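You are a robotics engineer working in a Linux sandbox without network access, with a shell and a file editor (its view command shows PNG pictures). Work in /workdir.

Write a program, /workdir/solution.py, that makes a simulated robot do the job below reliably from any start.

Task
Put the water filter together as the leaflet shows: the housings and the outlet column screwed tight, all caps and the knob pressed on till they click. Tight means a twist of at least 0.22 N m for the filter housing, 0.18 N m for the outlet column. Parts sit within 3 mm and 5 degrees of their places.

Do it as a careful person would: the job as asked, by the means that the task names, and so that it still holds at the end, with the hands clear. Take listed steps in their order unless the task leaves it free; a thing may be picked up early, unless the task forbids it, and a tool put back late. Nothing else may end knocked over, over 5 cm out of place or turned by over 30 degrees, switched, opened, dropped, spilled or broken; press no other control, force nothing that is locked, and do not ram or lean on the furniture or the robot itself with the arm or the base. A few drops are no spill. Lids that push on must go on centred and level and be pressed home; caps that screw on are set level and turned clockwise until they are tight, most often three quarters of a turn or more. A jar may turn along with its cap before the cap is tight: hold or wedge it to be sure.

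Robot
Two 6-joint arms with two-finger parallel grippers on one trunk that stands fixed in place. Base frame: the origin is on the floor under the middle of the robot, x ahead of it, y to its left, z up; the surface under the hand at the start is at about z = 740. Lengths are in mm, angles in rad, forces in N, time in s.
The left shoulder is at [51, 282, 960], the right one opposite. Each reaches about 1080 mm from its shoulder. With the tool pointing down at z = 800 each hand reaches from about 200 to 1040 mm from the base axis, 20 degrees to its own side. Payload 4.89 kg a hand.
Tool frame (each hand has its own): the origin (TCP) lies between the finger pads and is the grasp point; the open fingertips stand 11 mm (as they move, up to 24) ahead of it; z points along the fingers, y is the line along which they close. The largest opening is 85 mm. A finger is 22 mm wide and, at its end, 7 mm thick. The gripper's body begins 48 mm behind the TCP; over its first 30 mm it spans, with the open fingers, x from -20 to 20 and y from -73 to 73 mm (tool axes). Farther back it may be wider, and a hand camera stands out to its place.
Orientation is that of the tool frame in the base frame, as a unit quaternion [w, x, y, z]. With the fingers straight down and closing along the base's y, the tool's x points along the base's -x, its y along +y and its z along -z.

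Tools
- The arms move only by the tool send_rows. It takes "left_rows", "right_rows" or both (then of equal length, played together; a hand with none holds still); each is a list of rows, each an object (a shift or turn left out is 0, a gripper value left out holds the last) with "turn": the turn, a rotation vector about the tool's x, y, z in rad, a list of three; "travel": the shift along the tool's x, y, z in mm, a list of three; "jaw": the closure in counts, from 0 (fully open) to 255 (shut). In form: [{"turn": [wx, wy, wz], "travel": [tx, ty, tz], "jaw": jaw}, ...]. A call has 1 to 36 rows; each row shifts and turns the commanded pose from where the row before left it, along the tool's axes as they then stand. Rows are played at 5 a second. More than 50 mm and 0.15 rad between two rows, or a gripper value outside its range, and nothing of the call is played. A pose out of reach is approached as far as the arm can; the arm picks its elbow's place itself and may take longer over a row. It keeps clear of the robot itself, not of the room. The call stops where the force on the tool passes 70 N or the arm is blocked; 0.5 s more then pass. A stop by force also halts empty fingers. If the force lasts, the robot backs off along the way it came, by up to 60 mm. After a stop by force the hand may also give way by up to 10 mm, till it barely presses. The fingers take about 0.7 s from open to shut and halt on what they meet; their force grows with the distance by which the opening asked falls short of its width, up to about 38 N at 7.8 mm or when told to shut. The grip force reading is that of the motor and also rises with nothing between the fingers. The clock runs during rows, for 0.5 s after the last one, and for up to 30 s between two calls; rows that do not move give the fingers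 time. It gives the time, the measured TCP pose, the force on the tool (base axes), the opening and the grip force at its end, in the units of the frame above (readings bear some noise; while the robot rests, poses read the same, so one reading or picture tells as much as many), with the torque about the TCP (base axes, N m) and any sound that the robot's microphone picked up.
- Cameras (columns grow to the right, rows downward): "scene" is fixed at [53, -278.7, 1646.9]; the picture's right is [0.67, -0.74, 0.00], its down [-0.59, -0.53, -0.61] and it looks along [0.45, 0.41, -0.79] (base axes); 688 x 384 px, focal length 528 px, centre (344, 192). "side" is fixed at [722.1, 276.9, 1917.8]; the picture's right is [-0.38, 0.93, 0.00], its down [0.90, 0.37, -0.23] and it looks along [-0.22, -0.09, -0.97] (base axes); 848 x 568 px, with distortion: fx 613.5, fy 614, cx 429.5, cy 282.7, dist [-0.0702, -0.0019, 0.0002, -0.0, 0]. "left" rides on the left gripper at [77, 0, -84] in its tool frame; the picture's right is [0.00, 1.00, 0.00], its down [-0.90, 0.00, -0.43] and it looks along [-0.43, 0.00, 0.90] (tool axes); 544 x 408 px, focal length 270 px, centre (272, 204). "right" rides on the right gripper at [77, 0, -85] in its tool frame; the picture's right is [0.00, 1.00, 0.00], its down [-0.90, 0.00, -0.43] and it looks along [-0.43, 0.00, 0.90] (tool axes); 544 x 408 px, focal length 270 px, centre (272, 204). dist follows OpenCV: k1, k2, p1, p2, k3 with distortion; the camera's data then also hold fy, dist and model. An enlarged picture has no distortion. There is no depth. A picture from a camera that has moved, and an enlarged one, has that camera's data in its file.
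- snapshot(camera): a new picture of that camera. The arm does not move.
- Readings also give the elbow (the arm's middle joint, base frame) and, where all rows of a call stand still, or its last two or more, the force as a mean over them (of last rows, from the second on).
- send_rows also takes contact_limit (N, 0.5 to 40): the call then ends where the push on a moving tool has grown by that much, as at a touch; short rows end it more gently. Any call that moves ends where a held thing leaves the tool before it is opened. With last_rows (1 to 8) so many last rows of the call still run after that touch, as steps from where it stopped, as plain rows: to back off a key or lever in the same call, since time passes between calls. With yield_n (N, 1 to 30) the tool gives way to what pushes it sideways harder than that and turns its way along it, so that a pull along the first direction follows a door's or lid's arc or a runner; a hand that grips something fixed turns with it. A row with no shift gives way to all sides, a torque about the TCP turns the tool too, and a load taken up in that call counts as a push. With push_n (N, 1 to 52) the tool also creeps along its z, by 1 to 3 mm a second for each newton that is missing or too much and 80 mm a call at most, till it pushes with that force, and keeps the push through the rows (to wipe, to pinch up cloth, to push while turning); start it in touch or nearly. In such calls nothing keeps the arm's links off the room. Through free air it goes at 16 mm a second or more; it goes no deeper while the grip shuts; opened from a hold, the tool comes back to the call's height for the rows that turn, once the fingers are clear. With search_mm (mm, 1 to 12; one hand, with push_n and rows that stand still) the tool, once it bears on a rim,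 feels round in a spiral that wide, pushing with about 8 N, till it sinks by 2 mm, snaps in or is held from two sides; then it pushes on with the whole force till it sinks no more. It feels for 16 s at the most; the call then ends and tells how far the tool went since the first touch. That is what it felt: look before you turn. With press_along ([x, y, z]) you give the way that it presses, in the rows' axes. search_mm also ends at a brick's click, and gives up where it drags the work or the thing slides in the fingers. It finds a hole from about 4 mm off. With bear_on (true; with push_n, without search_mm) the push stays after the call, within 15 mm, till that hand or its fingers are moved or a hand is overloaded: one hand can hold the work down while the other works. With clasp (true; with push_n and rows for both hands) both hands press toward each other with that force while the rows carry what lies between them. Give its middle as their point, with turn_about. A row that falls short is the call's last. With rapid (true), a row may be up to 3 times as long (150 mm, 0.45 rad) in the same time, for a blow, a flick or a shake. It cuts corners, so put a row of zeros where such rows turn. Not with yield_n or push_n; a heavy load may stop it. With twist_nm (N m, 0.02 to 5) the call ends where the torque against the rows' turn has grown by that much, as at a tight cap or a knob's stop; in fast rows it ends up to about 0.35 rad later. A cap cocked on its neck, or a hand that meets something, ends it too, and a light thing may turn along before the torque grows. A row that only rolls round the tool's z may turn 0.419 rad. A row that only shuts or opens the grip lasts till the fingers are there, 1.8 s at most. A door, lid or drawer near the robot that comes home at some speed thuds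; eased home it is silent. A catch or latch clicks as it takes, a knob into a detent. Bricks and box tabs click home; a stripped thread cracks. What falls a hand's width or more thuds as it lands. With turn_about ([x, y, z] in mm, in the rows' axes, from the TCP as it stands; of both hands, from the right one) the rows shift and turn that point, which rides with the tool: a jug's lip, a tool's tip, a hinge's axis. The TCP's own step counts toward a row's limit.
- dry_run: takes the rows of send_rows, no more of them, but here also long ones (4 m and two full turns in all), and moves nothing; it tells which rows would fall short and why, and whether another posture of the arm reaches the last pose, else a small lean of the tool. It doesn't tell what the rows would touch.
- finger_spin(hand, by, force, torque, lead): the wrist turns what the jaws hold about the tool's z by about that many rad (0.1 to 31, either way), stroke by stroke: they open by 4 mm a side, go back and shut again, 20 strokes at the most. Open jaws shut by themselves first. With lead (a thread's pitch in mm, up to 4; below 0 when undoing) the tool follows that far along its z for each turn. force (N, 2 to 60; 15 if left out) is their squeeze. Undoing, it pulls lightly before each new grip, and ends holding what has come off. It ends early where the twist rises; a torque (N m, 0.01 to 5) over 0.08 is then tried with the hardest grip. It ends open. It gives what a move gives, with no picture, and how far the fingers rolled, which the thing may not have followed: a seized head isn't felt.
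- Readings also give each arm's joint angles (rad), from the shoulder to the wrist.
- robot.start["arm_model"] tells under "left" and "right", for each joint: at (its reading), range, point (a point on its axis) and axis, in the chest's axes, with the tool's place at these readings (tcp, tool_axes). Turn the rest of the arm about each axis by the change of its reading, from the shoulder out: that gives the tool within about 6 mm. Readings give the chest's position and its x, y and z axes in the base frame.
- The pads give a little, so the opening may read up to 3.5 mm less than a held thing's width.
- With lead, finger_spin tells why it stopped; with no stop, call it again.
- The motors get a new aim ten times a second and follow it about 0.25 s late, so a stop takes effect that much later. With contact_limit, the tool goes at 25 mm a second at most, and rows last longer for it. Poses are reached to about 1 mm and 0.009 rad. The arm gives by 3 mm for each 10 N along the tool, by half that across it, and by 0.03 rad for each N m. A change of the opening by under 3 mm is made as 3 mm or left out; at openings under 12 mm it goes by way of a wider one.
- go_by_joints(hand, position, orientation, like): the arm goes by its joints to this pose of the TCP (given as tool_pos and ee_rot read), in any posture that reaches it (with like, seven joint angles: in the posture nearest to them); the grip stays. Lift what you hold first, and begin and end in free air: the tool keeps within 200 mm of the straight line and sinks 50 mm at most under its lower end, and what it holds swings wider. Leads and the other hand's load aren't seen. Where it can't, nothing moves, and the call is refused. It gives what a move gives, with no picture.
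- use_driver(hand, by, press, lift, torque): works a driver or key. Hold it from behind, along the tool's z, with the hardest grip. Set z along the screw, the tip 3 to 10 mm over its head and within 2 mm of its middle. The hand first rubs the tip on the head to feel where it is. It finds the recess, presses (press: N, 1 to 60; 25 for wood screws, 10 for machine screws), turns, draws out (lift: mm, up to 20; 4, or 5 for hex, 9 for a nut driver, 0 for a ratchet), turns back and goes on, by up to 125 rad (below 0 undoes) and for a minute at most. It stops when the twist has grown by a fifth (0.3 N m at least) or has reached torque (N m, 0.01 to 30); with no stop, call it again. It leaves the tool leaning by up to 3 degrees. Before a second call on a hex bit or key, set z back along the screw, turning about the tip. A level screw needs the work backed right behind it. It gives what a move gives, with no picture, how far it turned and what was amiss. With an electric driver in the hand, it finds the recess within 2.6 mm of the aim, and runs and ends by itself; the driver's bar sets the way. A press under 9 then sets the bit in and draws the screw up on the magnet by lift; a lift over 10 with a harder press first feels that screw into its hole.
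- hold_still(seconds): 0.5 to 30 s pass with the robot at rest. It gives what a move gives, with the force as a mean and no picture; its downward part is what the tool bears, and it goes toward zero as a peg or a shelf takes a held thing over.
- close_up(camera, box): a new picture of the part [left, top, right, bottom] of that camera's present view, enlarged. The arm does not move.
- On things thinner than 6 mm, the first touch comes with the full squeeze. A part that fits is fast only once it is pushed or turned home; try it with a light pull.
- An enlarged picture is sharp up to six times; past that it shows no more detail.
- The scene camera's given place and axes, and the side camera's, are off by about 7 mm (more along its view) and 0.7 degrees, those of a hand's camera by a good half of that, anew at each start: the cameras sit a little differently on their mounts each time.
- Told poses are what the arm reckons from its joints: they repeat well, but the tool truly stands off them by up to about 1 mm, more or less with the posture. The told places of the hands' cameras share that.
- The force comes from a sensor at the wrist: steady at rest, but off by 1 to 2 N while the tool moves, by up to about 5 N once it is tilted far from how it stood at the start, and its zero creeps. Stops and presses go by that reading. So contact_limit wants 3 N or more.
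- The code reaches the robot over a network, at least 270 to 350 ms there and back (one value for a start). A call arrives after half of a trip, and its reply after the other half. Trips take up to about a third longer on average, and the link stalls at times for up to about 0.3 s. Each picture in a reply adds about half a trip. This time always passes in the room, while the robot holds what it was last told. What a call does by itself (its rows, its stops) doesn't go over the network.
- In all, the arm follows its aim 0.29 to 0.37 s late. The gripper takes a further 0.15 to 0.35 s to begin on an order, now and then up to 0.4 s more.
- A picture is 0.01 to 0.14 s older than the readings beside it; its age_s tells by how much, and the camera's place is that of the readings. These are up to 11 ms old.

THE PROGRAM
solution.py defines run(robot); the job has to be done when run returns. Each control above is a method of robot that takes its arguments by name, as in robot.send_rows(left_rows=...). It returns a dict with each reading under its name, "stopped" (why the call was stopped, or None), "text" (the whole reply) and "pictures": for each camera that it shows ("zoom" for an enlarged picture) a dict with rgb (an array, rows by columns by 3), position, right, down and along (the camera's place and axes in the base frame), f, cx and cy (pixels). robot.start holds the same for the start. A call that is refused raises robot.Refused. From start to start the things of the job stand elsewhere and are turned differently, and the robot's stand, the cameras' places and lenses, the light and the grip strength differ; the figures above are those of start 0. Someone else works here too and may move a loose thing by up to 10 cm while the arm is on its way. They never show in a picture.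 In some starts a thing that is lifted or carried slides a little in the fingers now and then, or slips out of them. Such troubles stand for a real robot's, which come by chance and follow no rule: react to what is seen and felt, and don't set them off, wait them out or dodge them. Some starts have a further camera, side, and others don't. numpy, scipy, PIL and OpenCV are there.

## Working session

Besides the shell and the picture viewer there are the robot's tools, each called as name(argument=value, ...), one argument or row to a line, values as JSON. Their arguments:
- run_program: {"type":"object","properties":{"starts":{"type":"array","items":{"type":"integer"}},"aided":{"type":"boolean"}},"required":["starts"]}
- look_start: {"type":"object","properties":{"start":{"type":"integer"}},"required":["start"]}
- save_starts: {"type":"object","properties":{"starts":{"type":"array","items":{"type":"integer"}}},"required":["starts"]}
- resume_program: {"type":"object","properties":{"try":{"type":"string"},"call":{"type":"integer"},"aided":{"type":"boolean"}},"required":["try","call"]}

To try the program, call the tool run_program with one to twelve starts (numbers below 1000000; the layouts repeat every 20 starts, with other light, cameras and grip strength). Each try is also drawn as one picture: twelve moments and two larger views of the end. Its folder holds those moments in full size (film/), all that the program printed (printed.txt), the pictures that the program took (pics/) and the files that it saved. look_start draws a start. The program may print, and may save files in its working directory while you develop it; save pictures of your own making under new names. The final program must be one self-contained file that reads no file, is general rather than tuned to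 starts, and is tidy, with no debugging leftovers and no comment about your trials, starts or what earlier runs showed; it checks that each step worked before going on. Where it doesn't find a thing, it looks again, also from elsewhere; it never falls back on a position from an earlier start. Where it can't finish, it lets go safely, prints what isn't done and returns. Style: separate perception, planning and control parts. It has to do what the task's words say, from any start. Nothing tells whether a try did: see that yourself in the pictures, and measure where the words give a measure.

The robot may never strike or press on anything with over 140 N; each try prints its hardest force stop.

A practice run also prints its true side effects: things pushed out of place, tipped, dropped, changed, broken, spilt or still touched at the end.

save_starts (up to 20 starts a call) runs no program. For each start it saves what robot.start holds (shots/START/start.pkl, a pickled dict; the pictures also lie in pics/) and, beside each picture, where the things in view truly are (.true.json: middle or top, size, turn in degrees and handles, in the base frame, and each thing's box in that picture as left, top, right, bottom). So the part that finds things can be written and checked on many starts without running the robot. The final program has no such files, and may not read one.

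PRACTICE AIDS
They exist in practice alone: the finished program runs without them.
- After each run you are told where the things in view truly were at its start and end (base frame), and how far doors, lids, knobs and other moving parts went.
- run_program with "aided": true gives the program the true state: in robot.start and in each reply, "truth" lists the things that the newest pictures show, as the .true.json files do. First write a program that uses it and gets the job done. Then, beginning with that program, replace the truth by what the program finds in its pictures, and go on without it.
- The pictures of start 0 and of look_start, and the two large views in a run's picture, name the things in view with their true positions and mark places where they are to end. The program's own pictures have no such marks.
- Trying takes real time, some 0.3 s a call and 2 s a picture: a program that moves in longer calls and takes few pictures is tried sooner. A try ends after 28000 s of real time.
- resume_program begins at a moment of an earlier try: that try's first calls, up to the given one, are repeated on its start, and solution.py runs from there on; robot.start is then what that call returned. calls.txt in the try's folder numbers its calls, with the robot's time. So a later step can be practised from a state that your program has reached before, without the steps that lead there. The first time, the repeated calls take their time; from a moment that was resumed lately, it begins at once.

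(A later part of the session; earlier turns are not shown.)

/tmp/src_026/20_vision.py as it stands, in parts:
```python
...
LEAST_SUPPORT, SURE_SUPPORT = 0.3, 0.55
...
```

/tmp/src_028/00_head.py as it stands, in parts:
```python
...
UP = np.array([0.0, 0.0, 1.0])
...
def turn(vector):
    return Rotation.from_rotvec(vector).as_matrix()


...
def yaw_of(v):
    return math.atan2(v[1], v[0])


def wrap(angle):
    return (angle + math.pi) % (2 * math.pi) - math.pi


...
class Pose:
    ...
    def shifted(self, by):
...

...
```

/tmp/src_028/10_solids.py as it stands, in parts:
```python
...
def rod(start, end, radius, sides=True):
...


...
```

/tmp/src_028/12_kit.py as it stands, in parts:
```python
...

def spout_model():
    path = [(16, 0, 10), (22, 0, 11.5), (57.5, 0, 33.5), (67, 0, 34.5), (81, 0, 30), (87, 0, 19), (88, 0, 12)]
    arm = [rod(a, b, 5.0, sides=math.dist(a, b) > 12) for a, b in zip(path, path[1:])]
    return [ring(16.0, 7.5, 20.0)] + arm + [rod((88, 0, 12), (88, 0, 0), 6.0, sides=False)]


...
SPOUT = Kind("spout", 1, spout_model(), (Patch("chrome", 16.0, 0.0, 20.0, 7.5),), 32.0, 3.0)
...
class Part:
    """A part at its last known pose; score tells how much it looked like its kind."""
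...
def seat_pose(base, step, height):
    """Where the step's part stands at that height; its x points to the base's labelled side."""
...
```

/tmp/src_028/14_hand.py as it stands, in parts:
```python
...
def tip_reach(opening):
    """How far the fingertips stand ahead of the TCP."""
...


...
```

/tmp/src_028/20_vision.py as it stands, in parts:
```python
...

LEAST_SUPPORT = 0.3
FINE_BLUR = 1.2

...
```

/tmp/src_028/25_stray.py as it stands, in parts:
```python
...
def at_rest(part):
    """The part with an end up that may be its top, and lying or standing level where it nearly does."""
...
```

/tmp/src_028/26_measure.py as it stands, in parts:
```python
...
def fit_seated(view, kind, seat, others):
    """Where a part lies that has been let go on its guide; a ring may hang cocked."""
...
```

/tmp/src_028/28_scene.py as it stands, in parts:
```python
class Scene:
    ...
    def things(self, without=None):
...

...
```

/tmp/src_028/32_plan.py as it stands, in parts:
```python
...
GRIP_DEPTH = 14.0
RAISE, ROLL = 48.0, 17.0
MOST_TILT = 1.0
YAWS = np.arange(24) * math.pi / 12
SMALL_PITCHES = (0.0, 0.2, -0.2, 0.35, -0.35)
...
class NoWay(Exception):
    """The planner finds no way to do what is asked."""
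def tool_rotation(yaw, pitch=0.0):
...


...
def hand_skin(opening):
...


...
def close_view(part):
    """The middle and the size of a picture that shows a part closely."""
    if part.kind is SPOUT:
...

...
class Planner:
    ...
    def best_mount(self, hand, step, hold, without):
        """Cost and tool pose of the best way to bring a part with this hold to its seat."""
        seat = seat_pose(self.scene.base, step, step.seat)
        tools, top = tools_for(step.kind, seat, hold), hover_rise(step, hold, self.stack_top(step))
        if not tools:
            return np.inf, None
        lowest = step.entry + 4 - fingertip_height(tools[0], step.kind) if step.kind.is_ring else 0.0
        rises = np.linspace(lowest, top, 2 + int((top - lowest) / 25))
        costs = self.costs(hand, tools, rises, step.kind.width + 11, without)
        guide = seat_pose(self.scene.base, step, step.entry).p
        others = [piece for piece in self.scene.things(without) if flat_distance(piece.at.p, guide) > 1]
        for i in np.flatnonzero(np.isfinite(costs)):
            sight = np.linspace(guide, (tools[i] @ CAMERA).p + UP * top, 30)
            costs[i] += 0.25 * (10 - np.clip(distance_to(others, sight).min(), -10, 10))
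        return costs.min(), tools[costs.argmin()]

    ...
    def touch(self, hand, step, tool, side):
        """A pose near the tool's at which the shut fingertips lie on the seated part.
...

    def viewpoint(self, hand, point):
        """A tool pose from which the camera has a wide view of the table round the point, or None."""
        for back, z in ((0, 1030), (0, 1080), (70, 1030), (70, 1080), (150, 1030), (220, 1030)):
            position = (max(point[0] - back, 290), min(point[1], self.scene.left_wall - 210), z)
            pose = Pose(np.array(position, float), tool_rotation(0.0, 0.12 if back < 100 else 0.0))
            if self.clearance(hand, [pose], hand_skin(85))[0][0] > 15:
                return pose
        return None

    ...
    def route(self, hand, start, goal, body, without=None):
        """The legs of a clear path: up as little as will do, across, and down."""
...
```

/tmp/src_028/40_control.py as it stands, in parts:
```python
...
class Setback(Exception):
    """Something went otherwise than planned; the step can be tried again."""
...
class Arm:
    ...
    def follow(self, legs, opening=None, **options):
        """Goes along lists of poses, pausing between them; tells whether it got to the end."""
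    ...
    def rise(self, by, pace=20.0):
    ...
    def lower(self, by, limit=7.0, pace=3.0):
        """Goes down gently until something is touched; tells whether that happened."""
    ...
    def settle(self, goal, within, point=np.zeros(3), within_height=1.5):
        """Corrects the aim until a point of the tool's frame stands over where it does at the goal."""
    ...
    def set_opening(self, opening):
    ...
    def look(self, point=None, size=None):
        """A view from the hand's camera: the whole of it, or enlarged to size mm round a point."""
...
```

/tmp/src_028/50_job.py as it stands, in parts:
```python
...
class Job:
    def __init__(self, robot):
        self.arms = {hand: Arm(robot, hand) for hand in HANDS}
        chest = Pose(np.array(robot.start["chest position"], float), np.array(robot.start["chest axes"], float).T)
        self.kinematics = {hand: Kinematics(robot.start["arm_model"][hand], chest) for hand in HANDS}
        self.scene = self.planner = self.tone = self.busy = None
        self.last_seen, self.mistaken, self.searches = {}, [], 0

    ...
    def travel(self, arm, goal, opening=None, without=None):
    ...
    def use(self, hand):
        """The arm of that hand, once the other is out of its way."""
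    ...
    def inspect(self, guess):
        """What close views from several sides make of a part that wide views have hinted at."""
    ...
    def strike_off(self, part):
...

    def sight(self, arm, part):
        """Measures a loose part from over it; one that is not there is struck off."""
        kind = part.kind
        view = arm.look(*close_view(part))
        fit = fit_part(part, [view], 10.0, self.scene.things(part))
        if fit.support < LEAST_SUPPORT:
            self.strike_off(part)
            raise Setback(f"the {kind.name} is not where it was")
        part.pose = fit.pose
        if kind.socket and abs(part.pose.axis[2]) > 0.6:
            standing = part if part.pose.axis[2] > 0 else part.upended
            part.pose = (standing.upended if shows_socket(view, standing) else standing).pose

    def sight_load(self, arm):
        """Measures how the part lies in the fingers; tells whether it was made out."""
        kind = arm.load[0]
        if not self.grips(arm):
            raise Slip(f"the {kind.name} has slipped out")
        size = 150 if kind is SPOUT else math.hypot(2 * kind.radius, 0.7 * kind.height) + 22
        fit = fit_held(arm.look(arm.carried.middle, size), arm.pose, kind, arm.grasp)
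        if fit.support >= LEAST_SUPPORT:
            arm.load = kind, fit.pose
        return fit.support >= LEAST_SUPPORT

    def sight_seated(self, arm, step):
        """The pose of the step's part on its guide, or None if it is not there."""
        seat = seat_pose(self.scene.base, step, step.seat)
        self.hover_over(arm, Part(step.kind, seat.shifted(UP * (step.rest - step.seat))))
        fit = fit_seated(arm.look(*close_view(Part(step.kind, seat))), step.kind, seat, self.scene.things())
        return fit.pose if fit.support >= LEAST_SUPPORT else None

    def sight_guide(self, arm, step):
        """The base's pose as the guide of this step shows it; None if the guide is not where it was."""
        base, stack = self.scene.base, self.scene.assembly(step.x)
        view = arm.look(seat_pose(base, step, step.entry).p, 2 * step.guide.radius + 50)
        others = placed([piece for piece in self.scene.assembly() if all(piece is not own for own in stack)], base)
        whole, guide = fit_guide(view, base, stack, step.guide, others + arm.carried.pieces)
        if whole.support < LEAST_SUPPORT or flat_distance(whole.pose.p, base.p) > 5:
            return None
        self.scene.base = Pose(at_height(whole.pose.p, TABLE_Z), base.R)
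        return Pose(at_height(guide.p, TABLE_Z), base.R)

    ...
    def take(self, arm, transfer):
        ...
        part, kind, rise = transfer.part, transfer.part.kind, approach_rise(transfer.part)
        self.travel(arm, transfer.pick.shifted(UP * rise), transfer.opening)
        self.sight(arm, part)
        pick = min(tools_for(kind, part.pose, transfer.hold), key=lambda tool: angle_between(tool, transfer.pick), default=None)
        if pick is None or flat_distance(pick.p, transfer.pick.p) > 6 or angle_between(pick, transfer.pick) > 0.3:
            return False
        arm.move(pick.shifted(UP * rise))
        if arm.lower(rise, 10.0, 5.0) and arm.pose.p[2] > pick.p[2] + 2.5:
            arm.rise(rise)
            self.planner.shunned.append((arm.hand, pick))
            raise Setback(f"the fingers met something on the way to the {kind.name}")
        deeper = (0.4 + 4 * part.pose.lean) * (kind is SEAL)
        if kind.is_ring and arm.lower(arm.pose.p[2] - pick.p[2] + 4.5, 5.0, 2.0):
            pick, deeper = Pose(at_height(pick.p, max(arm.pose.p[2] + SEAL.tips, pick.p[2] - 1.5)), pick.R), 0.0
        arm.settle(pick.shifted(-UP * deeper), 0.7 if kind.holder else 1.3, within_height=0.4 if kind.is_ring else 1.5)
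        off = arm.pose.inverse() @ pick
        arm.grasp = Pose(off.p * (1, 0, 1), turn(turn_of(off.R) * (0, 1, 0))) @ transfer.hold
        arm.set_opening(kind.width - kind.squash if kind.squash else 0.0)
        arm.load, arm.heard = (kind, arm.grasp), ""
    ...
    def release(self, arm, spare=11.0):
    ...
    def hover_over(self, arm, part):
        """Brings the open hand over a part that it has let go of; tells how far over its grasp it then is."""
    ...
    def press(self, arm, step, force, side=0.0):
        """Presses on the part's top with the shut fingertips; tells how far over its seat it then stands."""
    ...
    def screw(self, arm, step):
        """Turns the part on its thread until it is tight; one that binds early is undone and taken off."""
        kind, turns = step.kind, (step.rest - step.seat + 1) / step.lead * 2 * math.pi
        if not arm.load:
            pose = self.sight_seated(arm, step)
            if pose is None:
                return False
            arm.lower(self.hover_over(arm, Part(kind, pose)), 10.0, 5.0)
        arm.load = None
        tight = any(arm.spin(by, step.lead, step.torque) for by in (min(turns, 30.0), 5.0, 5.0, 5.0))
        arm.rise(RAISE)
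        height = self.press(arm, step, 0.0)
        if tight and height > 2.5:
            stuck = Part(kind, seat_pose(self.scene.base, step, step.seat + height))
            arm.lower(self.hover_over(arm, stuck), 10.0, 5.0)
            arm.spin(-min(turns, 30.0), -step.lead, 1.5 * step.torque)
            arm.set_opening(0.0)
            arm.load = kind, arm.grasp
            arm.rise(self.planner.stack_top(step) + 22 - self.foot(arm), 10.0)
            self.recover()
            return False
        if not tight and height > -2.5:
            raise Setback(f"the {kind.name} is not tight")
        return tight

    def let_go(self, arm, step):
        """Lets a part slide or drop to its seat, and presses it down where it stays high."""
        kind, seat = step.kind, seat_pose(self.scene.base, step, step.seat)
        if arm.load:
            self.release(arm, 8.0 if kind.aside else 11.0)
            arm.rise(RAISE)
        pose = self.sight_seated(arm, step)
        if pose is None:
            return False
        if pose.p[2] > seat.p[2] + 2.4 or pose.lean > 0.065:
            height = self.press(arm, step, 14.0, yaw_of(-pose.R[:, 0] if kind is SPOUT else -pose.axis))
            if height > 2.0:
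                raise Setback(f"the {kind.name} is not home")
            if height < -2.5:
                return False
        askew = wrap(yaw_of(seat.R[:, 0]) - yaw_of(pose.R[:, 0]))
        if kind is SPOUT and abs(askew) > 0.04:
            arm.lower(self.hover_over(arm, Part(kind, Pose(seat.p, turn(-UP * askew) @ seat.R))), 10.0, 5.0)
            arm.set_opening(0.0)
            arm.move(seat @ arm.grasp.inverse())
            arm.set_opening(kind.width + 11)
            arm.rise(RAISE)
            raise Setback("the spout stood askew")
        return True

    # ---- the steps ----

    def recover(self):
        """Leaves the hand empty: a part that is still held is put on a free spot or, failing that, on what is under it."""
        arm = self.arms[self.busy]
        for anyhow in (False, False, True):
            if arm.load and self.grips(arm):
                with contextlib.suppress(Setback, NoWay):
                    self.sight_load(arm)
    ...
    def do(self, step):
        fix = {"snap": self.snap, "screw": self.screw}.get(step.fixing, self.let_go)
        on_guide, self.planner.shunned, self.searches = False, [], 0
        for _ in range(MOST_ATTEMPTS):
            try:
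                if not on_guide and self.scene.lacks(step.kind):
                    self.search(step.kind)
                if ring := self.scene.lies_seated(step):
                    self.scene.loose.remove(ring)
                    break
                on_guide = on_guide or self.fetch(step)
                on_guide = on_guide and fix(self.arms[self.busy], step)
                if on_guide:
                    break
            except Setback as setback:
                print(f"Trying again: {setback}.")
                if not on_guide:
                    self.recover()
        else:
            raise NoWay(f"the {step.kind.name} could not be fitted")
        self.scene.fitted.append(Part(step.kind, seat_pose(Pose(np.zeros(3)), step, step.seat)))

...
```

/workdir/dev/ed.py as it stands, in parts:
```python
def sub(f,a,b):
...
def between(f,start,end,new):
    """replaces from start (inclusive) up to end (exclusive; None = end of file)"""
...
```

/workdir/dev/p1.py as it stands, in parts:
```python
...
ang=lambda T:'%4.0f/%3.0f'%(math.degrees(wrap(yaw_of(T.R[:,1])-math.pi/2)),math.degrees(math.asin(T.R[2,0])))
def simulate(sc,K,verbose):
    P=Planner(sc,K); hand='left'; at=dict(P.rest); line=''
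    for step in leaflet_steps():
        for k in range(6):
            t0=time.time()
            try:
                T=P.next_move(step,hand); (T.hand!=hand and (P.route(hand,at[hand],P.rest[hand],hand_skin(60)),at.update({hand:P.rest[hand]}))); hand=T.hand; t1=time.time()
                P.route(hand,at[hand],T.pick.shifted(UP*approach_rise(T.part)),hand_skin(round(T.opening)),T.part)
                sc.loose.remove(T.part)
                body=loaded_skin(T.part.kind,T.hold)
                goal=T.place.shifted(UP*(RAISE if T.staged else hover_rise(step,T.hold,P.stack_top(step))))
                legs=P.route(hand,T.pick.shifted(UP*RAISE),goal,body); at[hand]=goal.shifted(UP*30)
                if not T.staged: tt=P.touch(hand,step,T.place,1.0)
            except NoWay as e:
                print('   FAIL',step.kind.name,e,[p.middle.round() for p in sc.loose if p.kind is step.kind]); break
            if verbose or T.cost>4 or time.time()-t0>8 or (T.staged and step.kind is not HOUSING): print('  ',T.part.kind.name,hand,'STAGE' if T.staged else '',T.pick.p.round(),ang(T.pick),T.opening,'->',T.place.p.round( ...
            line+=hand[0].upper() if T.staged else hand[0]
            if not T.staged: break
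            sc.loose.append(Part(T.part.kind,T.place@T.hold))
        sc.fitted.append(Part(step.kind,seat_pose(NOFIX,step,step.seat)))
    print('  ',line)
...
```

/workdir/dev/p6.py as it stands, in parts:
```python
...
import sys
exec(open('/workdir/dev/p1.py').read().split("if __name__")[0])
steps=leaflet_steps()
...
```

View /workdir/pics/m.png

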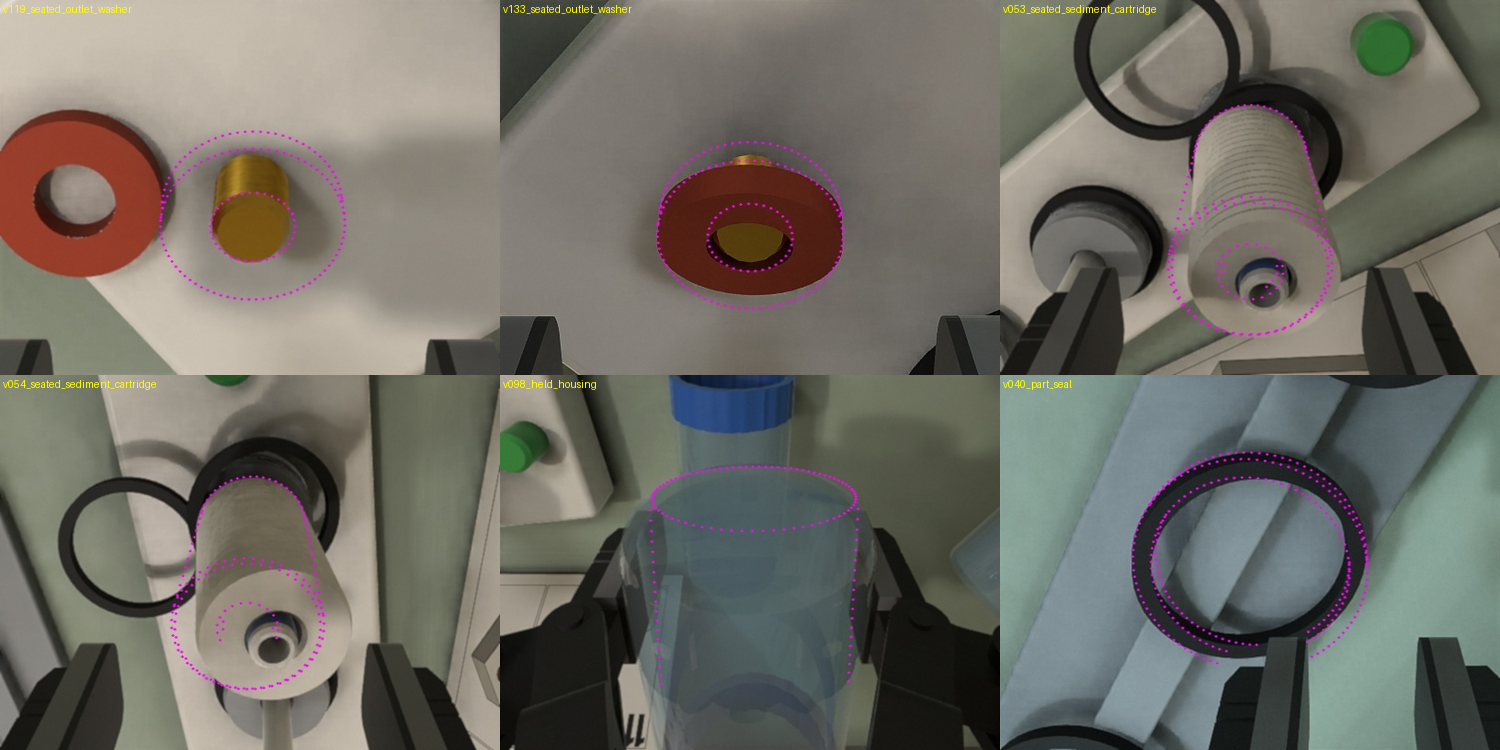

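```bash
cd /workdir && cat > /tmp/e5.py <<'EOF'
exec(open('/workdir/dev/ed.py').read())
sub('20_vision.py','LEAST_SUPPORT = 0.3\n','LEAST_SUPPORT, SURE_SUPPORT = 0.3, 0.45\n')
sub('50_job.py','''self.last_seen, self.mistaken, self.searches = {}, [], 0''','''self.last_seen, self.mistaken = {}, []
        self.searches, self.least_support = 0, LEAST_SUPPORT''')
sub('50_job.py','''        on_guide, self.planner.shunned, self.searches = False, [], 0
''','''        on_guide, self.planner.shunned = False, []
        self.searches, self.least_support = 0, LEAST_SUPPORT
''')
sub('50_job.py','''    def sight(self, arm, part):''','''    def accepts(self, fit):
        """Whether a fit is good enough. Edges may be faint, so each refusal lowers the bar for the rest of the step."""
        if fit.support >= self.least_support:
            return True
        self.least_support = max(0.8 * self.least_support, LEAST_SUPPORT / 2)
        return False

    def sight(self, arm, part):''')
sub('50_job.py','''        if fit.support < LEAST_SUPPORT:
            self.strike_off(part)''','''        if not self.accepts(fit):
            self.strike_off(part)''')
sub('50_job.py','''        if fit.support >= LEAST_SUPPORT:
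            arm.load = kind, fit.pose
        return fit.support >= LEAST_SUPPORT
''','''        if not self.accepts(fit):
            return False
        arm.load = kind, fit.pose
        return True
''')
between('50_job.py','''        """The pose of the step's part on its guide, or None''','''    def sight_guide(''','''        """The fit of the step's part on its guide."""
        seat = seat_pose(self.scene.base, step, step.seat)
        self.hover_over(arm, Part(step.kind, seat.shifted(UP * (step.rest - step.seat))))
        return fit_seated(arm.look(*close_view(Part(step.kind, seat))), step.kind, seat, self.scene.things())

''')
sub('50_job.py','if whole.support < LEAST_SUPPORT or flat_distance','if not self.accepts(whole) or flat_distance')
sub('50_job.py','''            pose = self.sight_seated(arm, step)
            if pose is None:
                return False
            arm.lower(self.hover_over(arm, Part(kind, pose)), 10.0, 5.0)''','''            fit = self.sight_seated(arm, step)
            if not self.accepts(fit):
                return False
            arm.lower(self.hover_over(arm, Part(kind, fit.pose)), 10.0, 5.0)''')
between('50_job.py','''        """Lets a part slide or drop to its seat''','''    # ---- the steps ----''','''        """Lets a part slide or drop to its seat, and presses it down until it is seen there.

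        One that stays high counts as loose again.
        """
        kind, seat, pressed_home = step.kind, seat_pose(self.scene.base, step, step.seat), False
        if arm.load:
            self.release(arm, 8.0 if kind.aside else 11.0)
            arm.rise(RAISE)
        for presses_left in (3, 2, 1, 0):
            fit = self.sight_seated(arm, step)
            level = fit.pose.p[2] < seat.p[2] + 2.4 and fit.pose.lean < 0.065
            if level and fit.support >= (LEAST_SUPPORT if pressed_home else SURE_SUPPORT):
                return kind is not SPOUT or self.aim_spout(arm, seat, fit.pose)
            if fit.support < LEAST_SUPPORT / 2 or not presses_left:
                break
            height = self.press(arm, step, 14.0, yaw_of(-fit.pose.R[:, 0] if kind is SPOUT else -fit.pose.axis))
            if height < -2.5:
                return False
            pressed_home = height < 2.0
        if fit.support >= LEAST_SUPPORT:
            self.scene.loose.append(at_rest(Part(kind, fit.pose)))
        return False

    def aim_spout(self, arm, seat, pose):
        """Turns the seated spout to its bearing with a finger on either side of its arm, and feels that it is there."""
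        for _ in range(3):
            arc = self.planner.swing(arm.hand, seat, wrap(yaw_of(pose.R[:, 0]) - yaw_of(seat.R[:, 0])))
            self.travel(arm, arc[0].shifted(UP * RAISE), SWING_OPENING)
            felt = False
            if not arm.lower(RAISE, 5.0, 5.0):
                arm.set_opening(SPOUT_ARM + 3)
                arm.follow([arc])
                arm.settle(arc[-1], 0.5)
                arm.set_opening(SPOUT_ARM - 2.5)
                felt = arm.opening > SPOUT_ARM - 1.3
                arm.set_opening(SWING_OPENING)
            arm.rise(RAISE)
            if felt:
                return True
            pose = self.inspect(Part(SPOUT, seat)).pose
            self.use(arm.hand)
        raise Setback("the spout does not point to the front")

''')
sub('50_job.py','''            arm.rise(rise)
            self.planner.shunned.append((arm.hand, pick))
''','''            self.strike_off(part)
            self.planner.shunned.append((arm.hand, pick))
            arm.rise(rise)
''')
sub('12_kit.py','''def spout_model():
''','''SPOUT_ARM, SPOUT_CREST = 10.0, np.array([60.0, 0.0, 34.0])


def spout_model():
''')
sub('12_kit.py','rod(a, b, 5.0, sides','rod(a, b, SPOUT_ARM / 2, sides')
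sub('32_plan.py','RAISE, ROLL = 48.0, 17.0\n','RAISE, ROLL = 48.0, 17.0\nSWING_OPENING = 46.0\n')
sub('32_plan.py','''        if not tools:
            return np.inf, None
        lowest = step.entry + 4''','''        hides_guide = step.kind is SPOUT and abs(yaw_of(hold.R[:, 0])) < 0.35
        if hides_guide or not tools:
            return np.inf, None
        lowest = step.entry + 4''')
sub('32_plan.py','''    def viewpoint(self, hand, point):''','''    def swing(self, hand, seat, askew):
        """The tool poses that take the seated spout's arm between the fingers from that far askew to its bearing."""
        bearings = [seat @ Pose(np.zeros(3), turn(UP * angle)) for angle in np.linspace(askew, 0, 2 + int(abs(askew) / 0.12))]
        for pitch in SMALL_PITCHES:
            arcs = [[bearing @ Pose(SPOUT_CREST, tool_rotation(flip, pitch)) @ Pose(UP * (8 - tip_reach(SPOUT_ARM)))
                     for bearing in bearings] for flip in (0.0, math.pi)]
            costs = [self.costs(hand, arc, (0, RAISE), SWING_OPENING).sum() for arc in arcs]
            if np.isfinite(min(costs)):
                return arcs[np.argmin(costs)]
        raise NoWay("no room to turn the spout")

    def viewpoint(self, hand, point):''')
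sub('/workdir/dev/p1.py','''                if not T.staged: tt=P.touch(hand,step,T.place,1.0)
''','''                if not T.staged: tt=P.touch(hand,step,T.place,1.0)
                if not T.staged and step.kind is SPOUT:
                    arc=P.swing(hand,seat_pose(sc.base,step,step.seat),0.1); P.route(hand,T.place.shifted(UP*48),arc[0].shifted(UP*48),hand_skin(46)); line+='('+ang(arc[0])+')'
''')
EOF
python3 /tmp/e5.py; cat dev/resume.py; grep -n "def inspect" -A8 src/50_job.py
```

```text
"""dev/resume.py RUN STEP -> builds solution.py that goes on from that step; prints the call number"""
import sys, pickle, base64, zlib, subprocess
raw = open(f"/workdir/runs/{sys.argv[1]}/state{int(sys.argv[2]):02d}.pkl", "rb").read()
open("/workdir/dev/state.py", "w").write("_STATE = %r\n" % base64.b64encode(zlib.compress(raw)).decode())
subprocess.run(["/workdir/build.sh", "dev/log.py", "dev/state.py"] + sys.argv[3:])
print("call", dict(pickle.loads(raw)[0][1])["call"])
128:    def inspect(self, guess):
129-        """What close views from several sides make of a part that wide views have hinted at."""
130-        kind, (middle, size) = guess.kind, close_view(guess)
131-        options = [(hand, self.planner.standpoints(hand, middle)) for hand in hands_by_side(middle)]
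132-        hand, poses = max(options, key=lambda option: len(option[1]))
133-        views = [view for pose in poses for view in self.look_from(hand, pose, middle, 1.3 * size + 30)]
134-        return Search(views, self.tone, kind, self.scene).made_out(guess) if views else guess
135-
136-    def search(self, kind):
```

```bash
cd /workdir && ls && wc -l src/*.py
```

```text
__pycache__
build.sh
dev
pics
runs
shots
solution.py
src
start0
truth.py
   101 src/00_head.py
   122 src/10_solids.py
   208 src/12_kit.py
    39 src/14_hand.py
   184 src/20_vision.py
    98 src/22_colour.py
   270 src/24_survey.py
   127 src/25_stray.py
    80 src/26_measure.py
    87 src/28_scene.py
    88 src/30_arm.py
   470 src/32_plan.py
   125 src/40_control.py
   544 src/50_job.py
    13 src/90_run.py
  2556 total
```

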